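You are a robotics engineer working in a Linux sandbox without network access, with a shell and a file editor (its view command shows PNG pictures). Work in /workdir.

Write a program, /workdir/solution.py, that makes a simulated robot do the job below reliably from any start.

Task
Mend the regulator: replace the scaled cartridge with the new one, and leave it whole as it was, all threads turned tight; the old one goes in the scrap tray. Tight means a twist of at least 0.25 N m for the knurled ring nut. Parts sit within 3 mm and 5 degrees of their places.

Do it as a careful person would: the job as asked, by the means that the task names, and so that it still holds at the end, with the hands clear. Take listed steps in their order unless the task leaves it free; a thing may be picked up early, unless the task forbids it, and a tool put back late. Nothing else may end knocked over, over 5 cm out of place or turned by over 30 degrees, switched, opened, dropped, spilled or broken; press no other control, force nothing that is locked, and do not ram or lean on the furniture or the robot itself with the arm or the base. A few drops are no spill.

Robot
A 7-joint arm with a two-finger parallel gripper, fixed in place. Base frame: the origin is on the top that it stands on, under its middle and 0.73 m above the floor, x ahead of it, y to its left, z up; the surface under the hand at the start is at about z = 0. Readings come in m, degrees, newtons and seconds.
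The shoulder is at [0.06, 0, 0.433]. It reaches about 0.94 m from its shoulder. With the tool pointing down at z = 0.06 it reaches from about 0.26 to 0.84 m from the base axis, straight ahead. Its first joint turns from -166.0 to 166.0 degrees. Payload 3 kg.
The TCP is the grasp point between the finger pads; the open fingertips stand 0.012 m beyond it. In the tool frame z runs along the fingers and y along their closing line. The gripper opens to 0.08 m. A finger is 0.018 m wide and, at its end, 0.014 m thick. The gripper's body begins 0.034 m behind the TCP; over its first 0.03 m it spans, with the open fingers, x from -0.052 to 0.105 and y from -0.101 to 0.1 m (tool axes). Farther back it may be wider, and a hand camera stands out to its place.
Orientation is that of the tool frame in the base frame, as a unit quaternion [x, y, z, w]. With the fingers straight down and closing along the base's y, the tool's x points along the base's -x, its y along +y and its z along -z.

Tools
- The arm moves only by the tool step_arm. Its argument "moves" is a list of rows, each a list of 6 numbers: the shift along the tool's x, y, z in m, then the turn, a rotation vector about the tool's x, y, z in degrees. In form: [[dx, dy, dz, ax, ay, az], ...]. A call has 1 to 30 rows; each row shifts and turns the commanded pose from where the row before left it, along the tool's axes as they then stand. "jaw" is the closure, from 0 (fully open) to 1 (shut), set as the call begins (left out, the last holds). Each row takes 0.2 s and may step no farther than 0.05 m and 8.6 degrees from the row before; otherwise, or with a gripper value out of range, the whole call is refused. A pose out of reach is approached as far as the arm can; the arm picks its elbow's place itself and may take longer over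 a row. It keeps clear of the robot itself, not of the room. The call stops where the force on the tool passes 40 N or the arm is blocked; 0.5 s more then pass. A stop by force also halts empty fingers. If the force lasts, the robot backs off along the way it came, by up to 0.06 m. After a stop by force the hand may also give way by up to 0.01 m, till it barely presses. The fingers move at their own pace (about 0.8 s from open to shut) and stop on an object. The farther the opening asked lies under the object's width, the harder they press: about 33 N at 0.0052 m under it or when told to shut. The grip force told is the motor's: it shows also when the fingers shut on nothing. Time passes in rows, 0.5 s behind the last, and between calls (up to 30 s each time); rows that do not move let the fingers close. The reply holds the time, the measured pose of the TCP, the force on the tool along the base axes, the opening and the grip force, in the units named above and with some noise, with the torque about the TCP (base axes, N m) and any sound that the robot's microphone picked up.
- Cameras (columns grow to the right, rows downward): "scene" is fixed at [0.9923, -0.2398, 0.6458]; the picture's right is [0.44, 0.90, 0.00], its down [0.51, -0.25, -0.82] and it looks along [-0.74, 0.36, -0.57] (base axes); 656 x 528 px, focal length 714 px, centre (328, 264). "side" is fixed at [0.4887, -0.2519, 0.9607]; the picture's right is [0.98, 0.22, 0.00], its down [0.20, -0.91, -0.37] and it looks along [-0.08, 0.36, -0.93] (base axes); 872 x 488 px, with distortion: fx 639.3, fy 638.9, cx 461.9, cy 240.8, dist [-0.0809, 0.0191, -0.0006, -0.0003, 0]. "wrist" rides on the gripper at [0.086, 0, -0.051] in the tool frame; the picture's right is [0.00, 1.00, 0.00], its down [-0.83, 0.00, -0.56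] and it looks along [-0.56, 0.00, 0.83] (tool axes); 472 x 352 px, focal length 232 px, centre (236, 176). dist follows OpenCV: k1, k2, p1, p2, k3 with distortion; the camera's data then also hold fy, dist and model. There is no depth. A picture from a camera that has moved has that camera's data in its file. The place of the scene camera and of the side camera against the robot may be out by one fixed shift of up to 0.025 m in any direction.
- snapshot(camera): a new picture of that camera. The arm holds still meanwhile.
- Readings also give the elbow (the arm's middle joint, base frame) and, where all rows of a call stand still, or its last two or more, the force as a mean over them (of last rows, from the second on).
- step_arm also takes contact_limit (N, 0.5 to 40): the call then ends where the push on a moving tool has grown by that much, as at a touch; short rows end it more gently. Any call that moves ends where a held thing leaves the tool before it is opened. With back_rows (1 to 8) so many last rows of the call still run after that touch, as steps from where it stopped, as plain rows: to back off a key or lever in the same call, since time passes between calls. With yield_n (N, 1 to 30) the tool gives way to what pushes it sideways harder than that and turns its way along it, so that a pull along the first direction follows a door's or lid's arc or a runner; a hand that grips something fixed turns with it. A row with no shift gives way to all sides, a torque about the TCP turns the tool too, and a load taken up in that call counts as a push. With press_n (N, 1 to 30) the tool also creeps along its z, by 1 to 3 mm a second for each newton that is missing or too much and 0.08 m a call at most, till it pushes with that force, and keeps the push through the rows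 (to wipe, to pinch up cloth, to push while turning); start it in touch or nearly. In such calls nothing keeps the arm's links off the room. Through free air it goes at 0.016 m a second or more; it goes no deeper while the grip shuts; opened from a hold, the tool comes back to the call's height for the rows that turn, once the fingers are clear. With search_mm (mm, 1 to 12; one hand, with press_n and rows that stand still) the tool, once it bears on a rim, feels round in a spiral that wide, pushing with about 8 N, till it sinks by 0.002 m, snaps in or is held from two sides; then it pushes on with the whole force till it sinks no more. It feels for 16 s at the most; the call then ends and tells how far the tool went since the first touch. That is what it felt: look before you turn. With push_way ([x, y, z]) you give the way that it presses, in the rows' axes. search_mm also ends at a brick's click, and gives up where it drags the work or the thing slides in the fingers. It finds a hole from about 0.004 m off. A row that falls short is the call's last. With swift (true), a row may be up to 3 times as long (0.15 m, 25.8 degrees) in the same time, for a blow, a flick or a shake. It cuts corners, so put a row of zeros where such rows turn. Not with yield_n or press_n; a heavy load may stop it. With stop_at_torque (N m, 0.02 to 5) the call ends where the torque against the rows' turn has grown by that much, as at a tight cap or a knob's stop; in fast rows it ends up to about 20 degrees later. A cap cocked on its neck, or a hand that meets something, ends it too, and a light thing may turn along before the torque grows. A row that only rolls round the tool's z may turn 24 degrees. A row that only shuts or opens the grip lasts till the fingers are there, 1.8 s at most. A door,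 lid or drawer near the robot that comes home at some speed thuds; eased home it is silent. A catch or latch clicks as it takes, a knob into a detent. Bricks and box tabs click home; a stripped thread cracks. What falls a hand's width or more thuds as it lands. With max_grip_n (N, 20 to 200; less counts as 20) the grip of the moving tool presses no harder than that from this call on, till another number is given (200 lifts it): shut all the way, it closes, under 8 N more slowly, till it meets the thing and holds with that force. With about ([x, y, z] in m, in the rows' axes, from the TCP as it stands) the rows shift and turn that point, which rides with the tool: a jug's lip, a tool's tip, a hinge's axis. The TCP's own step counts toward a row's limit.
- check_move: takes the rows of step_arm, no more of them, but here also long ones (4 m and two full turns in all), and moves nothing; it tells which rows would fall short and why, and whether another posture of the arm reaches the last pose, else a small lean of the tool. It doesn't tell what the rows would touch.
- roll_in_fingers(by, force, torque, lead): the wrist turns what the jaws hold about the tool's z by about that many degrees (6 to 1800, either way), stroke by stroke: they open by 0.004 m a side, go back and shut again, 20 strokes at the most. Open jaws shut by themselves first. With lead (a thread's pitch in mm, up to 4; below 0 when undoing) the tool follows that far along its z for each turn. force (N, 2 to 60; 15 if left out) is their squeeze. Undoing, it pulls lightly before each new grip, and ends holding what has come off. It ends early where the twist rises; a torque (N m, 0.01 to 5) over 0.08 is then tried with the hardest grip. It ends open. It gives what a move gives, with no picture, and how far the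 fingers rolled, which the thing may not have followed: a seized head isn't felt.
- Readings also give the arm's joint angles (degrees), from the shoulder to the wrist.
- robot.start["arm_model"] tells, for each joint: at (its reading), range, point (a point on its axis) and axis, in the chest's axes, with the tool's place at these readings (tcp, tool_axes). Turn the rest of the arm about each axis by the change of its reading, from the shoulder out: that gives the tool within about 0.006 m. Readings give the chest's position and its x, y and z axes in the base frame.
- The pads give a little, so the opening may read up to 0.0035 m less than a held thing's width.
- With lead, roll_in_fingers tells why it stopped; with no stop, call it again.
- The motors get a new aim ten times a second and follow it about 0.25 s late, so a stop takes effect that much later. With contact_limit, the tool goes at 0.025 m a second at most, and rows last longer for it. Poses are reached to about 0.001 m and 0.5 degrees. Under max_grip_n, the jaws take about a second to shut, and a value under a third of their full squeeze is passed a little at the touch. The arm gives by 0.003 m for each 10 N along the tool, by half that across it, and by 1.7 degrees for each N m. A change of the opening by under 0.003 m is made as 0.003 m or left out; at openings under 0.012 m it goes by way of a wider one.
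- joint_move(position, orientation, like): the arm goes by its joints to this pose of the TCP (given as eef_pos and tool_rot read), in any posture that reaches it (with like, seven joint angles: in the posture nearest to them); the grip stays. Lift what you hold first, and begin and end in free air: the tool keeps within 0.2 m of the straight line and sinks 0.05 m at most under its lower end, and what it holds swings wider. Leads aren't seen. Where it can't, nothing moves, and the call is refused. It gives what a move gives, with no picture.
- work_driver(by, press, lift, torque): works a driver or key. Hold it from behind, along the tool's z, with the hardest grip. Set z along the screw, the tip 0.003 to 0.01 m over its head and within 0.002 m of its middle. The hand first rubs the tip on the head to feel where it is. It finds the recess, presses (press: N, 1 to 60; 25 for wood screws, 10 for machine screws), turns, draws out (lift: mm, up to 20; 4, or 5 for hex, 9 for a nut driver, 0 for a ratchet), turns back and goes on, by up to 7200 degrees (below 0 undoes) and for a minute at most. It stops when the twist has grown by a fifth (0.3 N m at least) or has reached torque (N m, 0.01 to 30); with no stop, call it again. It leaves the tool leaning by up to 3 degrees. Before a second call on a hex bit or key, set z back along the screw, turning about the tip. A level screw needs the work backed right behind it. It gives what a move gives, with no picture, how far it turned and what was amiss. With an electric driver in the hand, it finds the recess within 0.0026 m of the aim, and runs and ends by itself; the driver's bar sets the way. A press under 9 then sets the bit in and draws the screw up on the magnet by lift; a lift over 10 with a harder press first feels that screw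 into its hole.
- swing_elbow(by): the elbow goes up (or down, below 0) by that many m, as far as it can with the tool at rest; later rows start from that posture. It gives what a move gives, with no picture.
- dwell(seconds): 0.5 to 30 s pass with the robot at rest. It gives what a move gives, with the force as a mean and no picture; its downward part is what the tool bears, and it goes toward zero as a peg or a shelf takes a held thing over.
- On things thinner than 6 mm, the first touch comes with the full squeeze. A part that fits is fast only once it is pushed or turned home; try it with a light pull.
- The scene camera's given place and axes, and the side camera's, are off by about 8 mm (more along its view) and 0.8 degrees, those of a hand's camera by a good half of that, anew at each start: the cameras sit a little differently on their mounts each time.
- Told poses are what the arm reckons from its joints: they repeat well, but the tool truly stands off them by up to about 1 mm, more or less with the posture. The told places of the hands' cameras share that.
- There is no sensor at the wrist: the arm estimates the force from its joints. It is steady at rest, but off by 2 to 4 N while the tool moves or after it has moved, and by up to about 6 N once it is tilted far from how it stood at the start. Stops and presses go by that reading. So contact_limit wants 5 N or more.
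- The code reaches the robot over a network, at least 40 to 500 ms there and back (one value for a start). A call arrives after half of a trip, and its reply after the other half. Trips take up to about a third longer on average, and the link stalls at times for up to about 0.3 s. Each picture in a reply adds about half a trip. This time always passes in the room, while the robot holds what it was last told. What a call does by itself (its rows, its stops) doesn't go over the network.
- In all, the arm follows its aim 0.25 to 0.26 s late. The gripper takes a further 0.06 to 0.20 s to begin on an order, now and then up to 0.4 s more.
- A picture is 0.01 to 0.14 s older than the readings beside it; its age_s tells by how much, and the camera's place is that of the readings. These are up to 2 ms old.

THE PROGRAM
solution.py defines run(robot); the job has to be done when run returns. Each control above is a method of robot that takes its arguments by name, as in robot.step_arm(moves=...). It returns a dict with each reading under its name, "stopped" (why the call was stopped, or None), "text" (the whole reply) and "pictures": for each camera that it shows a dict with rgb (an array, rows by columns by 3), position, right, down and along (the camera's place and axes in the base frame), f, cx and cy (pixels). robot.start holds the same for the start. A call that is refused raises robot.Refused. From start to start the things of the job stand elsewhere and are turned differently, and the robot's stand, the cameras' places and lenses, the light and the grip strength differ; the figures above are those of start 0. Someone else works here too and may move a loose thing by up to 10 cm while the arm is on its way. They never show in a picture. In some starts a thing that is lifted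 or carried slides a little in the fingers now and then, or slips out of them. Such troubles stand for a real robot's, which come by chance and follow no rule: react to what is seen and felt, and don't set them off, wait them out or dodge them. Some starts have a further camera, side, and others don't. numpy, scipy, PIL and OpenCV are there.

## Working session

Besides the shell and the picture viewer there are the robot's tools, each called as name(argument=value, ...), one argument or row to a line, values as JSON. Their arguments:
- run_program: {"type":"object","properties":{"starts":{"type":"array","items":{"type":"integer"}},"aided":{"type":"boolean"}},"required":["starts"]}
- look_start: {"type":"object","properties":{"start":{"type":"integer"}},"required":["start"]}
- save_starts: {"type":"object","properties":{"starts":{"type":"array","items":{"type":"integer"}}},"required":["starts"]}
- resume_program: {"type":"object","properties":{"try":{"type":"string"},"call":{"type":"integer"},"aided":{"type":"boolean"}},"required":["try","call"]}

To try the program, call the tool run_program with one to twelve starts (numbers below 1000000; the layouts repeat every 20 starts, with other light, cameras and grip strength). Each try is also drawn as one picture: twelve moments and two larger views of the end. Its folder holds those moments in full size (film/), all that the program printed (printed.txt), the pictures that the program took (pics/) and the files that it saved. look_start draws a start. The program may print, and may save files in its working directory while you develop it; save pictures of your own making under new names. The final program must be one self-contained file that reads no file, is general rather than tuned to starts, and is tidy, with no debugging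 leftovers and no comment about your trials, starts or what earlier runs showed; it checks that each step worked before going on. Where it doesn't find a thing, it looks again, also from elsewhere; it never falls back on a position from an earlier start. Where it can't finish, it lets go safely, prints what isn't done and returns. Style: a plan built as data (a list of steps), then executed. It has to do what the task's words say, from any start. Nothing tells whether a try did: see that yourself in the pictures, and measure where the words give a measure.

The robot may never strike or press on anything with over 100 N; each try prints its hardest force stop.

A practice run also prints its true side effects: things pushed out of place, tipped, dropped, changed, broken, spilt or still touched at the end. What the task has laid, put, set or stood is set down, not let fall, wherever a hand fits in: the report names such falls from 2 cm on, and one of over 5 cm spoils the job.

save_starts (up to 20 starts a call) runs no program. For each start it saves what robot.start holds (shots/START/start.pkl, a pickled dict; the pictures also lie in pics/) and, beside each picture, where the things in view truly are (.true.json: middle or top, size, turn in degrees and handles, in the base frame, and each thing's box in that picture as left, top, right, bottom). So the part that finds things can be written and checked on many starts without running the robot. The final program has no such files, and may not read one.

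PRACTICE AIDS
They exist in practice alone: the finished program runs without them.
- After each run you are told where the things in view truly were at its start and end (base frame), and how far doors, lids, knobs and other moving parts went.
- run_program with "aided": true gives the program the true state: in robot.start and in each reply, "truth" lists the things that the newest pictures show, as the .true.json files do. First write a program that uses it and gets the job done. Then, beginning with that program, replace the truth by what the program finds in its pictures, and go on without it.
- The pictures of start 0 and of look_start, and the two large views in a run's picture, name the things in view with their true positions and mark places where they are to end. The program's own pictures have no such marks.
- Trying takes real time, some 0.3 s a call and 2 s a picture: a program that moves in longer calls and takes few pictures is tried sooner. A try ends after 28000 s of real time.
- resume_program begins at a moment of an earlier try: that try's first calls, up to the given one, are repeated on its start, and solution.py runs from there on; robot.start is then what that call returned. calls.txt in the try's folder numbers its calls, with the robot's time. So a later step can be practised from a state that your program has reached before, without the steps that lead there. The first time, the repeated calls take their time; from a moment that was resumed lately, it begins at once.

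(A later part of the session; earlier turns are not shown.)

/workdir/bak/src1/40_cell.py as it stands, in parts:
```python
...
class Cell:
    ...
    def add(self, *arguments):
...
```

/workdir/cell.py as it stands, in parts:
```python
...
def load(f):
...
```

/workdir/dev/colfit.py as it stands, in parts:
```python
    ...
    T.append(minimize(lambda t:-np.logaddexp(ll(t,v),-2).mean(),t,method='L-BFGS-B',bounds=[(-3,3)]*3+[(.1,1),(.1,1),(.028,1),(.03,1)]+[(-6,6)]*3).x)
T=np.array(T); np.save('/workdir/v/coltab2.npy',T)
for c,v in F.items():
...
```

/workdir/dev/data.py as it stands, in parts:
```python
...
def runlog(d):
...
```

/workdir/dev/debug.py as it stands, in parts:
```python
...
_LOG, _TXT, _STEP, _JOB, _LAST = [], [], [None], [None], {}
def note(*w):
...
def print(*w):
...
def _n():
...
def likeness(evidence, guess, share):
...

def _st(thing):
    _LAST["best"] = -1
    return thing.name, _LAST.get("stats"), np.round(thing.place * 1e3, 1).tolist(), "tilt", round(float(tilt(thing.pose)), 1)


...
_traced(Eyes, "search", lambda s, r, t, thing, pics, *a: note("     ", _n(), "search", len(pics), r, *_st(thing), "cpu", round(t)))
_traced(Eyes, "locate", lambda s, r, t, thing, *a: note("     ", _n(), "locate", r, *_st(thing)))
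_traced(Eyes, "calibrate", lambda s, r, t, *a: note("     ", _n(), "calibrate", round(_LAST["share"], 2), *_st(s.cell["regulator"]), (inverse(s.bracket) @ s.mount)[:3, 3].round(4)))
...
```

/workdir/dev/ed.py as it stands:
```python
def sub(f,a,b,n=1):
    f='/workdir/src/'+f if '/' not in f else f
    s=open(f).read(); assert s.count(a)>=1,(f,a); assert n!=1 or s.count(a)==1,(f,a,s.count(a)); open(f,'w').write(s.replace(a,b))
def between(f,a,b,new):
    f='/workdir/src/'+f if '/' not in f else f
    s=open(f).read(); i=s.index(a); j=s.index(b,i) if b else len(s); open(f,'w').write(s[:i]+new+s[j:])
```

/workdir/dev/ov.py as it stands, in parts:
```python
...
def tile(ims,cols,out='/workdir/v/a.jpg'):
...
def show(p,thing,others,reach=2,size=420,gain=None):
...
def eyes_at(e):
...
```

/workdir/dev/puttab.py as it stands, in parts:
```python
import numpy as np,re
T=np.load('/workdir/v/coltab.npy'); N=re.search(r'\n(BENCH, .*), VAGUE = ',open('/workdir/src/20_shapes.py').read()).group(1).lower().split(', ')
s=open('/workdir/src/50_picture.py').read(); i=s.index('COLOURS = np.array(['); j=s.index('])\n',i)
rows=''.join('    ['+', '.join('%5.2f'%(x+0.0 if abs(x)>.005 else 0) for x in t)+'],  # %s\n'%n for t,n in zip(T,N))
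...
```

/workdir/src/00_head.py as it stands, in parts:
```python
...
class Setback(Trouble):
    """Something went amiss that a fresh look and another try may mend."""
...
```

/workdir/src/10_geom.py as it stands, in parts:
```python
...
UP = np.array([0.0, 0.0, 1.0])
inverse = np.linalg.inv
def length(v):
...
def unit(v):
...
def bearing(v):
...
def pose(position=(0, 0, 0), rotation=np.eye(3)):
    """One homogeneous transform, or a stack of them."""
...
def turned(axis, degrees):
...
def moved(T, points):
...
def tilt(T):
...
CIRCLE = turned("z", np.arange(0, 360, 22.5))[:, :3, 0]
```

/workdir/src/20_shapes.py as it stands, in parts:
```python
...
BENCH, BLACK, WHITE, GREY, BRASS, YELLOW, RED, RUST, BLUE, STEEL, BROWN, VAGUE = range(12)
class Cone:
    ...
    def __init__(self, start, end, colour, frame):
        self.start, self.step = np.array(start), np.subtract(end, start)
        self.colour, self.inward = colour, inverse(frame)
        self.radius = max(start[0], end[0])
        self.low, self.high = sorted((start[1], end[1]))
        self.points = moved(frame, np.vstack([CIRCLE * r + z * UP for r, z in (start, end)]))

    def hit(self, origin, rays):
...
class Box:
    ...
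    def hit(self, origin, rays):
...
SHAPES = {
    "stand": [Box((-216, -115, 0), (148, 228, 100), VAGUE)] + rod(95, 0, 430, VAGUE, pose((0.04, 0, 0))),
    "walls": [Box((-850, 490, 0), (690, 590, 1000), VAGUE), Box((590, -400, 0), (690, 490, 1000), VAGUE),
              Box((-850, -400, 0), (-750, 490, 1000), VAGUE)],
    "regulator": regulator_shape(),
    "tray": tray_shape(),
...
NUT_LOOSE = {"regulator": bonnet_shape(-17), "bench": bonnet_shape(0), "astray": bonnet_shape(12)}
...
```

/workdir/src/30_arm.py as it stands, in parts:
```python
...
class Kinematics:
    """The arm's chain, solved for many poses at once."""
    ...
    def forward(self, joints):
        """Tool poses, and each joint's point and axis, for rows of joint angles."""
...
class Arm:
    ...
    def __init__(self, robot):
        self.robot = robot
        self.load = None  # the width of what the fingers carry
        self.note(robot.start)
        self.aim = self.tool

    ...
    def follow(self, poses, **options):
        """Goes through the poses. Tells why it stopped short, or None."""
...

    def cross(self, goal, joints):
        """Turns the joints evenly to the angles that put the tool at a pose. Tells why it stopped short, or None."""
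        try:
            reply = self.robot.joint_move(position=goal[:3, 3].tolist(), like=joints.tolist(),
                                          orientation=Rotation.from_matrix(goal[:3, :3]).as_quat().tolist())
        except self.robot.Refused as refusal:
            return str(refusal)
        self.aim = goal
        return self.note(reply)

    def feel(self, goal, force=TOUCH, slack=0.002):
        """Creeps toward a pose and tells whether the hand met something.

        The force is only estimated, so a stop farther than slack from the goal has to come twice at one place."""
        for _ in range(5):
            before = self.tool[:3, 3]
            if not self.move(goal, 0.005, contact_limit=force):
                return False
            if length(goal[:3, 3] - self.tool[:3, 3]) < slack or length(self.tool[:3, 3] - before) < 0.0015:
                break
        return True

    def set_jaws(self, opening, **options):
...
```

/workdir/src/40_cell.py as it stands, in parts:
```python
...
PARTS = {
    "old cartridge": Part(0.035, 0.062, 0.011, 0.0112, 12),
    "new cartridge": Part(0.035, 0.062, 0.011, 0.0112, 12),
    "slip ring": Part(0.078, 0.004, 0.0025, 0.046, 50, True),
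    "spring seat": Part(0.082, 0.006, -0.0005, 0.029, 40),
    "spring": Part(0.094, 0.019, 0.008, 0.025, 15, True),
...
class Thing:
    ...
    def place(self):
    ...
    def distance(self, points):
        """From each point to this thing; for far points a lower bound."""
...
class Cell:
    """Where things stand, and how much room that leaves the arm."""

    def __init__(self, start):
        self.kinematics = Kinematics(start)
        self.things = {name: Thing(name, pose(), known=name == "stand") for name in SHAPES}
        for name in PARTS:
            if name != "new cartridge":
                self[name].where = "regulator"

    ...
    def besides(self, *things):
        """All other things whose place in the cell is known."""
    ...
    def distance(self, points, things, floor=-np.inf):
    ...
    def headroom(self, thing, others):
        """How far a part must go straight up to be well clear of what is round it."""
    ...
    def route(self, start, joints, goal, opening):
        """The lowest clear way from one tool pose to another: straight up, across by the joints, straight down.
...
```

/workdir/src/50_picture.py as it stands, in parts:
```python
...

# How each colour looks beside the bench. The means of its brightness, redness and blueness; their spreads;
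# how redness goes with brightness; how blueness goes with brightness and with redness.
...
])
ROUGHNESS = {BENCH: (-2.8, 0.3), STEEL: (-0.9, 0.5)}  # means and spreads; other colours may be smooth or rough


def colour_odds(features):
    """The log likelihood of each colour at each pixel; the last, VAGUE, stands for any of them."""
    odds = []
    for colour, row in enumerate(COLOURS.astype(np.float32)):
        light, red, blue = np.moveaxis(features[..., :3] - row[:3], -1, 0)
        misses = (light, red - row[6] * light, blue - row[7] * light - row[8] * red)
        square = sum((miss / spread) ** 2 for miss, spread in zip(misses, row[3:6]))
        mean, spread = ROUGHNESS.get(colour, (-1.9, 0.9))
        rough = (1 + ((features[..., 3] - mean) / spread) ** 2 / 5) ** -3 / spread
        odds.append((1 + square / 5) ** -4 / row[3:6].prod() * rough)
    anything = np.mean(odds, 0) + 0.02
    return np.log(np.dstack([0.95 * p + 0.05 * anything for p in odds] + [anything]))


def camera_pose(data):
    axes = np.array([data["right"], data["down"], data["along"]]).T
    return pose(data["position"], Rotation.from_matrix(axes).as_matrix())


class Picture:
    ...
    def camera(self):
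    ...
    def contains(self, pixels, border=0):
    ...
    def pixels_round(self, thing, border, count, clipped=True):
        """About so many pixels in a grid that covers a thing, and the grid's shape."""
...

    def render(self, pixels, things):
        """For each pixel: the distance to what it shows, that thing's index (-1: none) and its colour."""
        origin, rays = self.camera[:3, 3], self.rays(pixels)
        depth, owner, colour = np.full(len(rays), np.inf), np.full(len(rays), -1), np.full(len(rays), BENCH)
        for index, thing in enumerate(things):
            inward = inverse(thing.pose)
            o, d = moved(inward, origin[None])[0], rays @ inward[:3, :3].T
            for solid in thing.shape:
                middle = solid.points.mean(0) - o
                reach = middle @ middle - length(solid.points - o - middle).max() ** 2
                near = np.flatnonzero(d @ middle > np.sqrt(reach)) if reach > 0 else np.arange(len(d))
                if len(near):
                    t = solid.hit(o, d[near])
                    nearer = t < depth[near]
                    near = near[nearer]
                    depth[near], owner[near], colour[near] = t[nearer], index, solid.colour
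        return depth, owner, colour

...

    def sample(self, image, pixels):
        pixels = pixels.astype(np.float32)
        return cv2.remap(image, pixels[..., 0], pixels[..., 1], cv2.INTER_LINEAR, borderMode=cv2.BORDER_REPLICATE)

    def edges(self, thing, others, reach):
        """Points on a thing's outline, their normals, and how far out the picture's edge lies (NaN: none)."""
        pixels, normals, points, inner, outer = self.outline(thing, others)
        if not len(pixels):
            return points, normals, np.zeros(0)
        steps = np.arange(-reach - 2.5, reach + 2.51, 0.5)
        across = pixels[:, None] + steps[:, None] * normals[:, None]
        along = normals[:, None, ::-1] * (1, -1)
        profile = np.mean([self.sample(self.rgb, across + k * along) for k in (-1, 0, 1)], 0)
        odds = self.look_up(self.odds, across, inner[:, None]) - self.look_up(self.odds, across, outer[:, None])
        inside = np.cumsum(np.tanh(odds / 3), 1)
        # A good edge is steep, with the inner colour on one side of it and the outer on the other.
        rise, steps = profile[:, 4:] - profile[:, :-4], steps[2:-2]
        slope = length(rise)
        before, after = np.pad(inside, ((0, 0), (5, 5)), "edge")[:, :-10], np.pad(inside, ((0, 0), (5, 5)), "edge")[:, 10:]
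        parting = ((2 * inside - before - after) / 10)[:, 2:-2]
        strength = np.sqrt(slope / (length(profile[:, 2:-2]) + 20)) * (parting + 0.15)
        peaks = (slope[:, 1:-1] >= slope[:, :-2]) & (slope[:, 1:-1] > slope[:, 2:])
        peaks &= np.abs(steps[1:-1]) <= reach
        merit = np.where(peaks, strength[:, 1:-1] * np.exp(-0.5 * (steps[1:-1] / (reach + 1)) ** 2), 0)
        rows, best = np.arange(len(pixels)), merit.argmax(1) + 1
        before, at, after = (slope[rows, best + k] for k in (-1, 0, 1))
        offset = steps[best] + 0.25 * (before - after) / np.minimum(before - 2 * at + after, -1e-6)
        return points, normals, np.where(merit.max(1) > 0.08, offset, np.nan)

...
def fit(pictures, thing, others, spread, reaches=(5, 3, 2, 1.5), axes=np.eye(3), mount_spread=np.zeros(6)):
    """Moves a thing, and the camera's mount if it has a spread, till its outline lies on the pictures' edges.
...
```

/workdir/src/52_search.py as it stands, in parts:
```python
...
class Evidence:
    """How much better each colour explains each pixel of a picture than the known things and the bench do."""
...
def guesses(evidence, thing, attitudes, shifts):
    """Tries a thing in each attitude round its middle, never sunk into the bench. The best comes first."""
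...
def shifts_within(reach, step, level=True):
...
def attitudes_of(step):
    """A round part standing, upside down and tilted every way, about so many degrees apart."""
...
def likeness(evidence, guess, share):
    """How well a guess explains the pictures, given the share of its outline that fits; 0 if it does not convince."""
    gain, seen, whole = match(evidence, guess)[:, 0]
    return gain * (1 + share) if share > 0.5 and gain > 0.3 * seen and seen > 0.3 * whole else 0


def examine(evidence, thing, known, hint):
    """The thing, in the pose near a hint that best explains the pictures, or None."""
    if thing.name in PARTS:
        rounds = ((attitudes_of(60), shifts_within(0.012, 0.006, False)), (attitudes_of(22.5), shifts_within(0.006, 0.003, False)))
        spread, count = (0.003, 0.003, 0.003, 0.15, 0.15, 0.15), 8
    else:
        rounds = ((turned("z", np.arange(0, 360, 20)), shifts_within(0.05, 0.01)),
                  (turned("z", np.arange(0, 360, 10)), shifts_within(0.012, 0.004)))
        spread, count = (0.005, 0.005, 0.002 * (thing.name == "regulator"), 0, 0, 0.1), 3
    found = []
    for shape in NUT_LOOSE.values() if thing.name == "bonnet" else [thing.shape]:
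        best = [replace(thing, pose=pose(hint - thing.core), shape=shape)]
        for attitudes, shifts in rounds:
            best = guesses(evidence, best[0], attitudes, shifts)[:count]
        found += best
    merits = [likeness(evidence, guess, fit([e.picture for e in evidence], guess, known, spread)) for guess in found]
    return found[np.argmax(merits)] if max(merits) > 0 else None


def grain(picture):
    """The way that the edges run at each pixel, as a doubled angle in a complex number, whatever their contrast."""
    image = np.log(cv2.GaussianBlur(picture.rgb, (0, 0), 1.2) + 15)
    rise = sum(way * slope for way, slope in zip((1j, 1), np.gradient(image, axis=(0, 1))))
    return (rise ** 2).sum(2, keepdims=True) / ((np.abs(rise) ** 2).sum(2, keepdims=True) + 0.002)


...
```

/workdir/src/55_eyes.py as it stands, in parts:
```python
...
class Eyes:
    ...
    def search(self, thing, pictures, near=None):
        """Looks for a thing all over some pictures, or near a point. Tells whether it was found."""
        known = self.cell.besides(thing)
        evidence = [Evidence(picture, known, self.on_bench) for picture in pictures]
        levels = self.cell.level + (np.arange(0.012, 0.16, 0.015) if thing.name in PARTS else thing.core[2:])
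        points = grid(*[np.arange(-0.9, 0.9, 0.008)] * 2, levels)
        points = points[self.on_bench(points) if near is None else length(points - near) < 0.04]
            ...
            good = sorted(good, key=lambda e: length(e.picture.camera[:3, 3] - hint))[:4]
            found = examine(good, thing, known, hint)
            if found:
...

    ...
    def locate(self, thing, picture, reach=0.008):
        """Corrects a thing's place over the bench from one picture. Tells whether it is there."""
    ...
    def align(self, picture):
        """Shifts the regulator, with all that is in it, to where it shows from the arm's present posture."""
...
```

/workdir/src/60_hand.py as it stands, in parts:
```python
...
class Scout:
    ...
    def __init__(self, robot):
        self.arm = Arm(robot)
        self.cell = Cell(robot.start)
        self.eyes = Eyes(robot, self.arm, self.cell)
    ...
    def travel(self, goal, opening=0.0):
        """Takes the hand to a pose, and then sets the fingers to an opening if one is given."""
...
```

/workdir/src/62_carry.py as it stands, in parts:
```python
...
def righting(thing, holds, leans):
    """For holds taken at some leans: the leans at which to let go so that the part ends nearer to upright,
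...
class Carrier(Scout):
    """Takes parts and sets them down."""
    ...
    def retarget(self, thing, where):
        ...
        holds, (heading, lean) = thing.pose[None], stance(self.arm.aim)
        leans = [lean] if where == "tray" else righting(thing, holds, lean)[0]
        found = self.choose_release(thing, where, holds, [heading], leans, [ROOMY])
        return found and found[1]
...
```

```bash
cd /workdir && cat > /tmp/e.py <<'E'
exec(open('/workdir/dev/ed.py').read())
import numpy as np
T=np.load('/workdir/v/coltab2.npy'); N="bench black white grey brass yellow red rust blue steel brown".split()+["glare on brass"]
T=np.vstack([T,[0.42,0.02,-0.32,0.15,0.12,0.07,0.09,-0.1,0,-3.6]])
rows="".join("    ["+", ".join("%5.2f"%x for x in t)+"],  # %s\n"%n for t,n in zip(T,N))
between('50_picture.py',"# How each colour looks","def camera_pose",'''# How each colour looks beside the bench: its usual brightness, redness and blueness; the spreads of brightness
# (down and up), redness and blueness; how redness goes with brightness; how blueness goes with those two.
COLOURS = np.array([
'''+rows+'''])
ROUGHNESS = {BENCH: (-2.8, 0.3), STEEL: (-0.9, 0.5)}  # means and spreads; other colours may be smooth or rough


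def colour_odds(features):
    """The log likelihood of each colour at each pixel; the last, VAGUE, stands for any of them."""
    odds = []
    for colour, row in enumerate(COLOURS.astype(np.float32)):
        light, red, blue = np.moveaxis(features[..., :3] - row[:3], -1, 0)
        misses = (np.minimum(light, 0), np.maximum(light, 0), red - row[7] * light, blue - row[8] * light - row[9] * red)
        square = sum((miss / spread) ** 2 for miss, spread in zip(misses, row[3:7]))
        mean, spread = ROUGHNESS.get(colour, (-1.9, 0.9))
        rough = (1 + ((features[..., 3] - mean) / spread) ** 2 / 5) ** -3 / spread
        odds.append((1 + square / 5) ** -4 / (row[3:5].mean() * row[5] * row[6]) * rough)
    glare = odds.pop()
    odds[BRASS], odds[YELLOW] = odds[BRASS] + 0.3 * glare, odds[YELLOW] + 0.1 * glare
    anything = np.mean(odds, 0) + 0.02
    return np.log(np.dstack([0.95 * p + 0.05 * anything for p in odds] + [anything]))


''')
between('50_picture.py',"    def render(self","    def sample(self",'''    def trace(self, pixels, things):
        """For each pixel: the distance to what it shows, that thing's index (-1: none), its colour and its solid's index."""
        origin, rays = self.camera[:3, 3], self.rays(pixels)
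        depth = np.full(len(rays), np.inf)
        owner, colour, face = np.repeat([[-1], [BENCH], [0]], len(rays), 1)
        for index, thing in enumerate(things):
            inward = inverse(thing.pose)
            o, d = moved(inward, origin[None])[0], rays @ inward[:3, :3].T
            for number, solid in enumerate(thing.shape):
                middle = solid.points.mean(0) - o
                reach = middle @ middle - length(solid.points - o - middle).max() ** 2
                near = np.flatnonzero(d @ middle > np.sqrt(reach)) if reach > 0 else np.arange(len(d))
                if len(near):
                    t = solid.hit(o, d[near])
                    nearer = t < depth[near]
                    near = near[nearer]
                    depth[near], owner[near], colour[near], face[near] = t[nearer], index, solid.colour, number
        return depth, owner, colour, face

    def render(self, pixels, things):
        return self.trace(pixels, things)[:3]

    def borders(self, thing, others, creases):
        """Where a thing's colours end, or its faces meet: pixels, outward normals, points and both colours."""
        def label(pixels):
            depth, owner, colour, face = self.trace(pixels, [thing] + others + self.hand)
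            return colour + 100 * (owner == 0) * (1 + face * creases), depth

        pixels, shape = self.pixels_round(thing, 3, 2500)
        labels, depth = label(pixels)
        index = np.arange(len(pixels)).reshape(shape)
        pairs = np.c_[np.r_[index[1:].ravel(), index[:, 1:].ravel()], np.r_[index[:-1].ravel(), index[:, :-1].ravel()]]
        pairs = pairs[labels[pairs[:, 0]] != labels[pairs[:, 1]]]
        inner, outer = np.where((depth[pairs[:, 0]] < depth[pairs[:, 1]])[:, None], pairs, pairs[:, ::-1]).T
        a, b = labels[inner], labels[outer]
        keep = (a >= 100) & (a % 100 != VAGUE) & (b % 100 != VAGUE)
        keep &= (a % 100 == b % 100) & (b >= 100) if creases else a % 100 != b % 100
        a, b, inside, outside, depth = a[keep], b[keep], pixels[inner[keep]], pixels[outer[keep]], depth[inner[keep]]
        for _ in range(4):
            middle = (inside + outside) / 2
            same = (label(middle)[0] == a)[:, None]
            inside, outside = np.where(same, middle, inside), np.where(same, outside, middle)
        edge = (inside + outside) / 2
        circle = CIRCLE[:, :2]
        round_it = label((edge[:, None] + 1.5 * circle).reshape(-1, 2))[0].reshape(-1, len(circle))
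        own, other = round_it == a[:, None], round_it == b[:, None]
        normals = (other * 1.0 - own) @ circle
        keep = (own | other).all(1) & (length(normals) > 8.5) & self.contains(edge, 3)
        points = self.camera[:3, 3] + self.rays(edge[keep]) * depth[keep, None]
        return edge[keep], unit(normals[keep]), points, a[keep] % 100, b[keep] % 100

    def outline(self, thing, others):
        kinds = [self.borders(thing, others, creases) for creases in {False, thing.name in CREASED}]
        return [np.concatenate(columns) for columns in zip(*kinds)]

''')
sub('50_picture.py',"* (parting + 0.15)","* (parting + np.where(inner == outer, 0.25, 0.15)[:, None])")
sub('20_shapes.py',"WHOLE =",'CREASED = ("slip ring", "spring seat", "spring button")  # these show where their faces meet\nWHOLE =')
E
python3 /tmp/e.py && cat > /tmp/a.py <<'E'
exec(open('/workdir/dev/ov.py').read())
L,S=runlog('/workdir/runs/028_start14')
ims=[]
for e in S:
    for n,name in ((142,'spring seat'),(235,'spring seat'),(274,'spring seat'),(128,'spring seat'),(393,'spring seat'),(108,'spring button'),(94,'spring button'),(159,'slip ring'),(232,'slip ring')):
      if e['n']==n:
        ey,W,p=eyes_at(e); t=W[name]
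        print(n,ey.locate(t,p,0.008*(t.where=='bench')),t.place.round(4),fit([p],t,ey.cell.besides(t),(1e-4,)*2+(0,)*4,(1.5,)))
        ims.append(show(p,t,ey.cell.besides(t),size=420))
tile(ims,3)
E
OMP_NUM_THREADS=1 python3 /tmp/a.py
```

```text
94 True [0.1554 0.4002 0.1289] 0.7881619937694704
108 True [0.2751 0.4189 0.0009] 0.8857142857142857
128 True [0.1552 0.4005 0.0829] 0.7711267605633803
142 True [0.2753 0.5201 0.0009] 0.8120300751879699
159 True [0.3353 0.3603 0.0009] 0.9126436781609195
232 True [0.1555 0.4005 0.0789] 0.7946127946127947
235 True [0.2753 0.5204 0.0009] 0.8054862842892768
274 True [0.2713 0.3003 0.0009] 0.6760204081632653
393 True [0.1543 0.3997 0.0829] 0.7533783783783784
```

View /workdir/v/a.jpg

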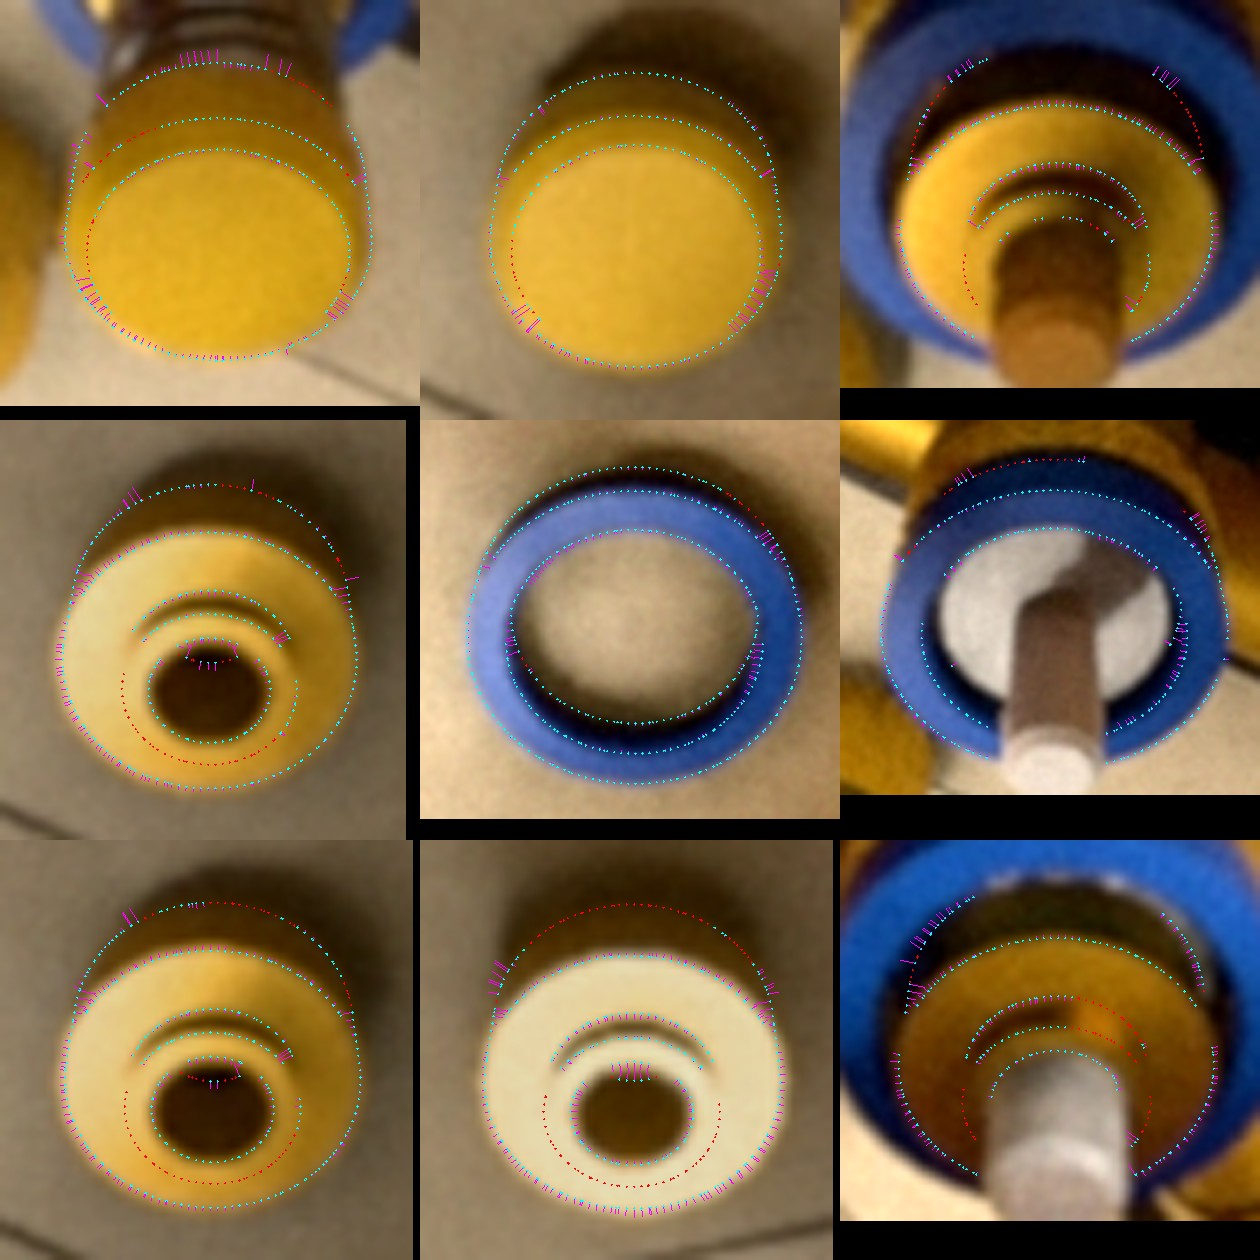

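```bash
cd /workdir && cat > /tmp/e.py <<'E'
exec(open('/workdir/dev/ed.py').read())
sub('20_shapes.py',"        self.colour, self.inward = colour, inverse(frame)\n        self.radius","        self.colour, self.inward, self.facing = colour, inverse(frame), round(bearing(self.step)) % 360\n        self.radius")
sub('20_shapes.py',"        self.colour, self.inward = colour, inverse(frame)\n        self.points","        self.colour, self.inward, self.facing = colour, inverse(frame), 0\n        self.points")
sub('50_picture.py',"for number, solid in enumerate(thing.shape):","for solid in thing.shape:")
sub('50_picture.py',"depth[near], owner[near], colour[near], face[near] = t[nearer], index, solid.colour, number","depth[near], owner[near], colour[near], facing[near] = t[nearer], index, solid.colour, solid.facing")
sub('50_picture.py',"owner, colour, face = np","owner, colour, facing = np")
sub('50_picture.py',"return depth, owner, colour, face","return depth, owner, colour, facing")
sub('50_picture.py',"depth, owner, colour, face = self","depth, owner, colour, facing = self")
sub('50_picture.py',"(1 + face * creases)","(1 + facing * creases)")
sub('50_picture.py',"its colour and its solid's index.","its colour and how it faces.")
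# examine: resting poses and support
between('52_search.py',"def examine(","def grain(",'''def support(guess, known, level):
    """Near 1 if a thing rests on something, less if it floats or is sunk into the bench."""
    points = moved(guess.pose, guess.points)
    gap = min([guess.bottom - level] + [other.distance(points).min() for other in known])
    return 1 / (1 + (gap / 0.004) ** 2)


def examine(evidence, thing, known, level, hint):
    """The thing, in the pose near a hint that best explains the pictures, or None."""
    if thing.name in PARTS:
        rounds = ((attitudes_of(60), shifts_within(0.012, 0.006, False)), (attitudes_of(22.5), shifts_within(0.006, 0.003, False)))
        spread, count = (0.003, 0.003, 0.003, 0.15, 0.15, 0.15), 8
    else:
        rounds = ((turned("z", np.arange(0, 360, 20)), shifts_within(0.05, 0.01)),
                  (turned("z", np.arange(0, 360, 10)), shifts_within(0.012, 0.004)))
        spread, count = (0.005, 0.005, 0.002 * (thing.name == "regulator"), 0, 0, 0.1), 3
    found = []
    for shape in NUT_LOOSE.values() if thing.name == "bonnet" else [thing.shape]:
        best = [replace(thing, pose=pose(hint - thing.core), shape=shape)]
        for attitudes, shifts in rounds:
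            best = guesses(evidence, best[0], attitudes, shifts)[:count]
        if thing.name in PARTS:
            best += guesses(evidence, best[0], attitudes_of(180), shifts_within(0.008, 0.002, False))
        found += best
    merits = [likeness(evidence, guess, fit([e.picture for e in evidence], guess, known, spread))
              * support(guess, known, level) for guess in found]
    return found[np.argmax(merits)] if max(merits) > 0 else None


''')
sub('52_search.py',"return gain * (1 + share) if","return gain * share ** 2 if")
sub('55_eyes.py',"examine(good, thing, known, hint)","examine(good, thing, known, self.cell.level, hint)")
# refused joint move
between('30_arm.py',"    def cross(self","    def feel(",'''    def cross(self, goal, joints, halvings=2):
        """Turns the joints evenly to the angles that put the tool at a pose. Tells why it stopped short, or None."""
        try:
            reply = self.robot.joint_move(position=goal[:3, 3].tolist(), like=joints.tolist(),
                                          orientation=Rotation.from_matrix(goal[:3, :3]).as_quat().tolist())
        except self.robot.Refused as refusal:
            if not halvings:
                return str(refusal)
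            middle = (self.joints + joints) / 2
            return (self.cross(self.kinematics.forward(middle[None])[0][0], middle, halvings - 1)
                    or self.cross(goal, joints, halvings - 1))
        self.aim = goal
        return self.note(reply)

''')
sub('30_arm.py',"        self.robot = robot\n        self.load","        self.robot, self.kinematics = robot, Kinematics(robot.start)\n        self.load")
sub('40_cell.py',"    def __init__(self, start):\n        self.kinematics = Kinematics(start)","    def __init__(self, kinematics):\n        self.kinematics = kinematics")
sub('60_hand.py',"Cell(robot.start)","Cell(self.arm.kinematics)")
sub('62_carry.py',"        leans = [lean] if where == \"tray\" else righting(thing, holds, lean)[0]\n","        leans, left = ([lean], [0]) if where == \"tray\" else righting(thing, holds, lean)\n        if where == \"regulator\" and left[0] > 1:\n            return None\n")
E
python3 /tmp/e.py && cat > dev/drop.py <<'E'


# deliberate drops, to exercise the recovery
_rs = [None]
_dropped = set()
DROP = dict(p=0.5, names=None)


def _drop(self, thing, how):
    _dropped.add((_STEP[0]))
    print("  ", _n(), "DROP", thing.name, how)
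    self.arm.set_jaws(self.arm.opening + 0.008)
    self.arm.follow([self.arm.aim] * 4)
    raise Setback("dropped")


_put = Carrier.put


def _put_drop(self, thing, where, target):
    if _rs[0] is None:
        _rs[0] = np.random.RandomState(int(abs(self.cell["regulator"].place[0]) * 1e6) % 100000)
    rs = _rs[0]
    if _STEP[0] not in _dropped and rs.rand() < DROP["p"] and (not DROP["names"] or thing.name in DROP["names"]):
        reg = self.cell["regulator"].place
        near = length(self.arm.tool[:2, 3] - reg[:2]) < 0.02
        other = (target @ inverse(thing.pose))[:3, 3]
        s = rs.choice([0.03, 0.1, 0.25, 0.5]) if near else rs.choice([0.0, 0.5, 0.75, 0.9, 0.97])
        goal = self.arm.aim.copy()
        goal[:2, 3] += s * (other[:2] - goal[:2, 3])
        if s and not near:
            goal[2, 3] += self.cell.headroom(replace(thing, pose=target), self.cell.besides()) + target[2, 3] - (self.arm.aim @ thing.pose)[2, 3]
        if self.route(goal, 0):
            self.travel(goal)
        _drop(self, thing, s)
    return _put(self, thing, where, target)


Carrier.put = _put_drop
E
python3 - <<'E'
exec(open('/workdir/dev/ed.py').read())
f='/workdir/dev/debug.py'
sub(f,'''def _st(thing):
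    _LAST["best"] = -1
    return thing.name, _LAST.get("stats"), np.round(thing.place * 1e3, 1).tolist(), "tilt", round(float(tilt(thing.pose)), 1)
''','''_TRUE = {"old cartridge": "scaled cartridge", "spring": "steel spring", "bonnet": "regulator bonnet"}


def _off(thing):
    """(mm, degrees) from the truth, in aided runs"""
    for e in _LOG[::-1][:12]:
        for t in e.get("truth") or ():
            if t["name"] == _TRUE.get(thing.name, thing.name) and "centre" in t and thing.name in PARTS:
                top = max(s.high for s in SHAPES[thing.name]) + 0.0008
                a, b = tilt(thing.pose), t["tilt"]
                if PARTS[thing.name].reversible:
                    a, b = min(a, 180 - a), min(b, 180 - b)
                return round(1e3 * length(moved(thing.pose, [top / 2 * UP])[0] - t["centre"]), 1), round(abs(a - b))


def _bad(thing):
    off = _off(thing)
    return off and (off[0] > 3.5 or off[1] > 8)


def _st(thing):
    _LAST["best"] = -1
    return thing.name, _LAST.get("stats"), np.round(thing.place * 1e3).astype(int).tolist(), "tilt", round(float(tilt(thing.pose))), *(["BAD" if _bad(thing) else "off", _off(thing)] if _off(thing) else [])
''')
sub(f,'''lambda s, r, t, thing, *a: note("     ", _n(), "locate"''','''lambda s, r, t, thing, *a: (print if r and _bad(thing) or not r and _off(thing) and not _bad(thing) else note)("     ", _n(), "locate"''')
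E
OMP_NUM_THREADS=1 python3 dev/bench_locate.py '02[48]*'; dev/build.sh dev/debug.py dev/drop.py
```

```text
/024_start6 149 new cartridge bench False 5.0 0.08
/024_start9 107 spring seat regulator False 0.0 0.82
028_start14 268 spring seat bench True 3.9 0.87
028_start14 274 spring seat bench True 4.8 0.78
('bonnet', 'bench') 16 err [0.3  0.78] share [0.74 0.76 0.82]
('bonnet', 'regulator') 16 err [0.62 0.94] share [0.76 0.81 0.9 ]
('new cartridge', 'bench') 10 err [0.61 1.44] share [0.08 0.76 0.91]
('new cartridge', 'regulator') 10 err [0.48 0.76] share [0.84 0.87 0.88]
('old cartridge', 'regulator') 10 err [0.33 0.79] share [0.64 0.68 0.79]
('slip ring', 'bench') 19 err [0.42 1.03] share [0.78 0.84 0.88]
('slip ring', 'regulator') 21 err [0.38 0.83] share [0.64 0.69 0.82]
('spring', 'bench') 20 err [0.55 0.88] share [0.63 0.64 0.76]
('spring', 'regulator') 28 err [0.32 0.88] share [0.57 0.65 0.8 ]
('spring button', 'bench') 16 err [0.44 0.96] share [0.7  0.73 0.85]
('spring button', 'regulator') 16 err [0.55 1.01] share [0.66 0.69 0.78]
('spring seat', 'bench') 22 err [0.49 1.45] share [0.78 0.82 0.92]
('spring seat', 'regulator') 20 err [0.37 0.62] share [0.67 0.71 0.82]
```

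run_program(
  starts=[2,4,7],
  aided=true,
)

```text
start 2: the program ran to its end; ended at 1331 s after 485 calls; force stops 0; side effects: pv ring on the floor; picture: runs/029_start2/film.png
truly, at the start (base frame, m): new cartridge middle [0.694, 0.114, 0.039], turned -136.0 degrees; regulator bonnet middle [0.5, 0.055, 0.124], turned 0.0 degrees; knurled ring nut middle [0.5, 0.055, 0.08], turned 0.0 degrees; scrap top [0.484, 0.27, 0.004], turned -98.0 degrees; scrap tray middle [0.484, 0.27, 0.015], turned -98.0 degrees; regulator leaflet middle [0.144, 0.293, 0.133], turned -9.0 degrees
truly, at the end (base frame, m): new cartridge middle [0.695, 0.114, 0.039], turned -136.0 degrees; spring seat middle [0.401, -0.086, 0.009], turned 50.0 degrees; steel spring middle [0.6, -0.066, 0.02], turned 0.0 degrees; spring button middle [0.6, 0.174, 0.009], turned -134.0 degrees; regulator bonnet middle [0.5, -0.065, 0.037], turned 1.0 degrees; knurled ring nut middle [0.5, -0.065, 0.017], turned 120.0 degrees; scaled cartridge middle [0.5, 0.055, 0.074], turned 0.0 degrees; scrap top [0.483, 0.27, 0.004], turned -99.0 degrees; scrap tray middle [0.483, 0.27, 0.015], turned -99.0 degrees; regulator leaflet middle [0.144, 0.293, 0.133], turned -9.0 degrees
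   82 DROP bonnet 0.03
   84 ('bonnet', 'bench') dropped
    98 found regulator bonnet [0.83 1.2  1.  ] [500, 55, 88] tilt 0 off ((1.0), 0)
   108 ('bonnet', 'bench') the bonnet does not come away
   159 DROP spring button 0.5
   161 ('spring button', 'bench') dropped
    180 found astray spring button [0.82 1.97 1.  ] [800, 187, 17] tilt 179 off ((0.6), 1)
    217 found astray spring button [0.74 2.26 1.  ] [612, -80, 6] tilt 45 off ((1.8), 0)
   263 DROP spring seat 0.25
   265 ('spring seat', 'bench') dropped
    282 found astray spring seat [0.84 0.97 1.  ] [456, 3, 19] tilt 148 off ((0.5), 0)
    336 found astray spring seat [0.84 1.89 1.  ] [398, -58, 17] tilt 179 off ((1.0), 1)
    373 found astray spring seat [0.79 1.96 1.  ] [401, -76, 15] tilt 90 off ((0.9), 0)
   POSTURE 423 [ 25.  -1.  15. 154. -10.  56. -10.] [ 40.  -1.   0. 153. -10.  57.  -9.]
    435 found bench spring seat [0.86 1.47 1.  ] [401, -85, 1] tilt 0 off ((0.6), 0)
   447 DROP slip ring 0.25
   449 ('slip ring', 'bench') dropped
Stopped: the slip ring is nowhere to be seen.
Not done: move slip ring bench; move old cartridge
   twists searches 0

start 4: the program ran to its end; ended at 2004 s after 976 calls; force stops 0; side effects: none; picture: runs/029_start4/film.png
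truly, at the start (base frame, m): new cartridge middle [0.592, -0.182, 0.039], turned -180.0 degrees; regulator bonnet middle [0.392, -0.173, 0.124], turned -45.0 degrees; knurled ring nut middle [0.392, -0.173, 0.08], turned -45.0 degrees; scrap top [0.284, 0.075, 0.004], turned -63.0 degrees; regulator leaflet middle [0.403, 0.271, 0.133], turned -39.0 degrees
truly, at the end (base frame, m): new cartridge middle [0.392, -0.174, 0.074], turned 147.0 degrees; regulator bonnet middle [0.392, -0.173, 0.124], turned -45.0 degrees; knurled ring nut middle [0.392, -0.173, 0.08], turned 58.0 degrees; scaled cartridge middle [0.285, 0.067, 0.027], turned 75.0 degrees; scrap top [0.284, 0.075, 0.004], turned -63.0 degrees; regulator leaflet middle [0.403, 0.271, 0.133], turned -39.0 degrees
   119 DROP spring 0.5
   121 ('spring', 'bench') dropped
    140 found bench spring [0.62 1.64 1.  ] [385, -252, 1] tilt 0 off ((0.8), 0)
   151 DROP spring seat 0.5
   153 ('spring seat', 'bench') dropped
    172 found astray spring seat [0.83 1.84 1.  ] [437, -302, 18] tilt 179 off ((1.2), 1)
    209 found astray spring seat [0.84 1.59 1.  ] [399, -351, 16] tilt 91 off ((1.1), 1)
    246 found bench spring seat [0.89 1.44 1.  ] [398, -346, 1] tilt 0 off ((1.0), 0)
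   257 DROP slip ring 0.1
   259 ('slip ring', 'bench') dropped
    279 found bench slip ring [0.83 2.25 1.  ] [444, 84, 1] tilt 0 off ((0.8), 0)
   290 DROP old cartridge 0.1
   292 ('old cartridge', 'tray') dropped
    310 found astray old cartridge [0.8  1.84 1.  ] [387, -73, 15] tilt 77 off ((0.6), 1)
    349 found tray old cartridge [0.69 0.95 1.  ] [322, 72, 19] tilt 78 off ((0.8), 0)
   361 DROP new cartridge 0.5
   363 ('new cartridge', 'regulator') dropped
    377 found astray new cartridge [0.75 1.58 1.  ] [524, -197, 15] tilt 77 off ((1.4), 1)
   460 DROP spring 0.9
   462 ('spring', 'regulator') dropped
    485 found astray spring [0.57 1.86 1.  ] [361, -400, 12] tilt 89 off ((2.4), 1)
    522 found bench spring [0.73 1.49 1.  ] [553, -159, 1] tilt 0 off ((1.9), 0)
      525 locate False spring seat [0.34 0.8  0.91] [392, -175, 83] tilt 0 off ((0.9), 0)
    536 found regulator spring seat [0.79 1.37 0.79] [392, -174, 83] tilt 0 off ((0.3), 0)
   567 DROP spring button 0.0
   569 ('spring button', 'regulator') dropped
    588 found bench spring button [0.71 2.38 1.  ] [457, -75, 1] tilt 0 off ((0.5), 0)
      609 locate False spring button [0.74 0.17 1.  ] [391, -175, 129] tilt 0 off ((1.8), 0)
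    626 found astray spring button [0.67 1.49 1.  ] [390, -176, 149] tilt 165 BAD ((4.3), 165)
    661 found astray spring button [0.73 2.28 1.  ] [458, -90, 13] tilt 89 off ((1.4), 1)
    699 found bench spring button [0.7  2.44 1.  ] [462, -76, 1] tilt 0 off ((1.1), 0)
      718 locate False spring button [ 0.78 -0.02  1.  ] [391, -174, 129] tilt 0 off ((1.7), 0)
    735 found astray spring button [0.64 1.27 1.  ] [390, -176, 149] tilt 165 BAD ((4.0), 165)
    770 found astray spring button [0.79 2.25 1.  ] [449, -68, 14] tilt 89 off ((1.3), 1)
    808 found astray spring button [0.83 2.19 1.  ] [507, -59, 17] tilt 180 off ((0.7), 0)
    845 found astray spring button [0.71 2.28 1.  ] [486, -62, 7] tilt 45 off ((2.7), 0)
Done
   twists 0.04@-1 0.83@-22 0.74@-43 searches 1

start 7: the program ran to its end; ended at 783 s after 382 calls; force stops 0; side effects: none; picture: runs/029_start7/film.png
truly, at the start (base frame, m): new cartridge middle [0.568, 0.224, 0.039], turned -115.0 degrees; regulator bonnet middle [0.5, 0.055, 0.124], turned 0.0 degrees; knurled ring nut middle [0.5, 0.055, 0.08], turned 0.0 degrees; scrap top [0.331, 0.199, 0.004], turned -6.0 degrees; scrap tray middle [0.331, 0.199, 0.015], turned -6.0 degrees
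truly, at the end (base frame, m): new cartridge middle [0.568, 0.224, 0.039], turned -115.0 degrees; slip ring middle [0.5, 0.055, 0.083], turned -3.0 degrees; spring seat middle [0.474, -0.037, 0.015], turned -141.0 degrees; steel spring middle [0.6, -0.065, 0.02], turned -6.0 degrees; spring button middle [0.481, 0.175, 0.009], turned -101.0 degrees; regulator bonnet middle [0.5, -0.067, 0.037], turned 0.0 degrees; knurled ring nut middle [0.501, -0.067, 0.017], turned 121.0 degrees; scaled cartridge middle [0.5, 0.055, 0.074], turned 0.0 degrees; scrap top [0.329, 0.199, 0.004], turned -6.0 degrees; scrap tray middle [0.329, 0.199, 0.015], turned -6.0 degrees; burner jacket middle [0.193, -0.325, 0.047], turned 90.0 degrees; flame spreader middle [0.278, -0.4, 0.014], turned 90.0 degrees
   83 DROP bonnet 0.03
   85 ('bonnet', 'bench') dropped
    99 found regulator bonnet [0.93 1.29 1.  ] [500, 55, 88] tilt 0 off ((0.1), 0)
   109 ('bonnet', 'bench') the bonnet does not come away
   141 ('bonnet', 'bench') the bonnet does not come away
   173 ('bonnet', 'bench') the bonnet does not come away
   224 DROP spring button 0.25
   226 ('spring button', 'bench') dropped
    245 found astray spring button [0.81 2.15 1.  ] [430, 281, 16] tilt 179 off ((0.9), 1)
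    282 found astray spring button [0.68 1.79 1.  ] [608, -95, 6] tilt 44 off ((1.1), 1)
   312 DROP spring 0.03
   314 ('spring', 'bench') dropped
    332 found regulator spring [0.7  1.72 1.  ] [500, 55, 95] tilt 0 off ((1.2), 0)
   359 DROP spring seat 0.1
   361 ('spring seat', 'bench') dropped
    380 found astray spring seat [0.8  1.71 0.92] [469, -30, 15] tilt 90 off ((0.4), 0)
Stopped: there is no room to take the spring seat to the bench.
Not done: move spring seat bench; move slip ring b
   twists searches 0
```

```bash
cd /workdir
cat > /tmp/a.py <<'E'
exec(open('/workdir/dev/ov.py').read())
L,S=runlog('/workdir/runs/029_start4')
ims=[]
for e in S:
    for n,name in ((609,'spring button'),(718,'spring button'),(525,'spring seat')):
      if e['n']==n:
        ey,W,p=eyes_at(e); t=W[name]; ey.align(p)
        ev=Evidence(p,ey.cell.besides(t),ey.on_bench)
        im=np.clip(p.rgb[...,::-1]*230/np.percentile(p.rgb,98),0,255).astype(np.uint8)
        g=cv2.applyColorMap(np.clip(ev.gain[...,t.shape[0].colour]*40+128,0,255).astype(np.uint8),cv2.COLORMAP_JET)
        ims+=[im,g,show(p,t,ey.cell.besides(t),size=350)]
tile(ims,3)
E
OMP_NUM_THREADS=1 python3 /tmp/a.py && grep -n -A12 "84 ('bonnet'\|85 ('bonnet'" runs/029_start7/log.txt | cut -c1-150 | head -20 && python3 - <<'E'
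import pickle
L=pickle.load(open('/workdir/runs/029_start7/log.pkl','rb')); last=None
for e in L:
    if 66<e['n']<215:
        for t in e.get('truth') or ():
            if 'nut' in t['name']:
                k=(round(t['foot_top_z'][0]*1e3,1),round(t['yaw']))
                if k!=last: print(e['n'],k,end='; ')
                last=k
E
```

```text
19:   85 ('bonnet', 'bench') dropped
20-      93 search 2 True bonnet [0.91 1.37 1.  ] [500, 55, 89] tilt 0 off ((1.2), 0) cpu 35
21-      99 search 3 True bonnet [0.93 1.29 1.  ] [500, 55, 88] tilt 0 off ((0.6), 0) cpu 29
22-    99 found regulator bonnet [0.93 1.29 1.  ] [500, 55, 88] tilt 0 off ((0.1), 0)
23-    99 grip bonnet [75. -0.] -> bench [ 0.499 -0.065  0.001] tilt 0 cpu 0.5
24-      102 locate True bonnet [0.95 1.63 1.  ] [500, 55, 88] tilt 0 off ((0.1), 0)
25-   109 ('bonnet', 'bench') the bonnet does not come away
26-    129 grip bonnet [45. -0.] -> bench [ 0.499 -0.065  0.001] tilt 0 cpu 0.5
27-      134 locate True bonnet [0.92 1.57 1.  ] [500, 55, 88] tilt 0 off ((0.2), 0)
28-   141 ('bonnet', 'bench') the bonnet does not come away
29-    161 grip bonnet [45. -0.] -> bench [ 0.499 -0.065  0.001] tilt 0 cpu 0.5
30-      166 locate True bonnet [0.87 1.58 1.  ] [500, 55, 88] tilt 0 off ((1.0), 0)
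31-   173 ('bonnet', 'bench') the bonnet does not come away
67 (70.0, -1); 69 (70.0, 119); 81 (169.0, 119); 84 (70.0, 119); 119 (70.0, 122); 183 (70.0, -118); 187 (70.0, 2); 191 (70.0, 121); 203 (168.0, 121); 205 (175.0, 121); 207 (75.0, 121); 210 (0.0, 121); 
```

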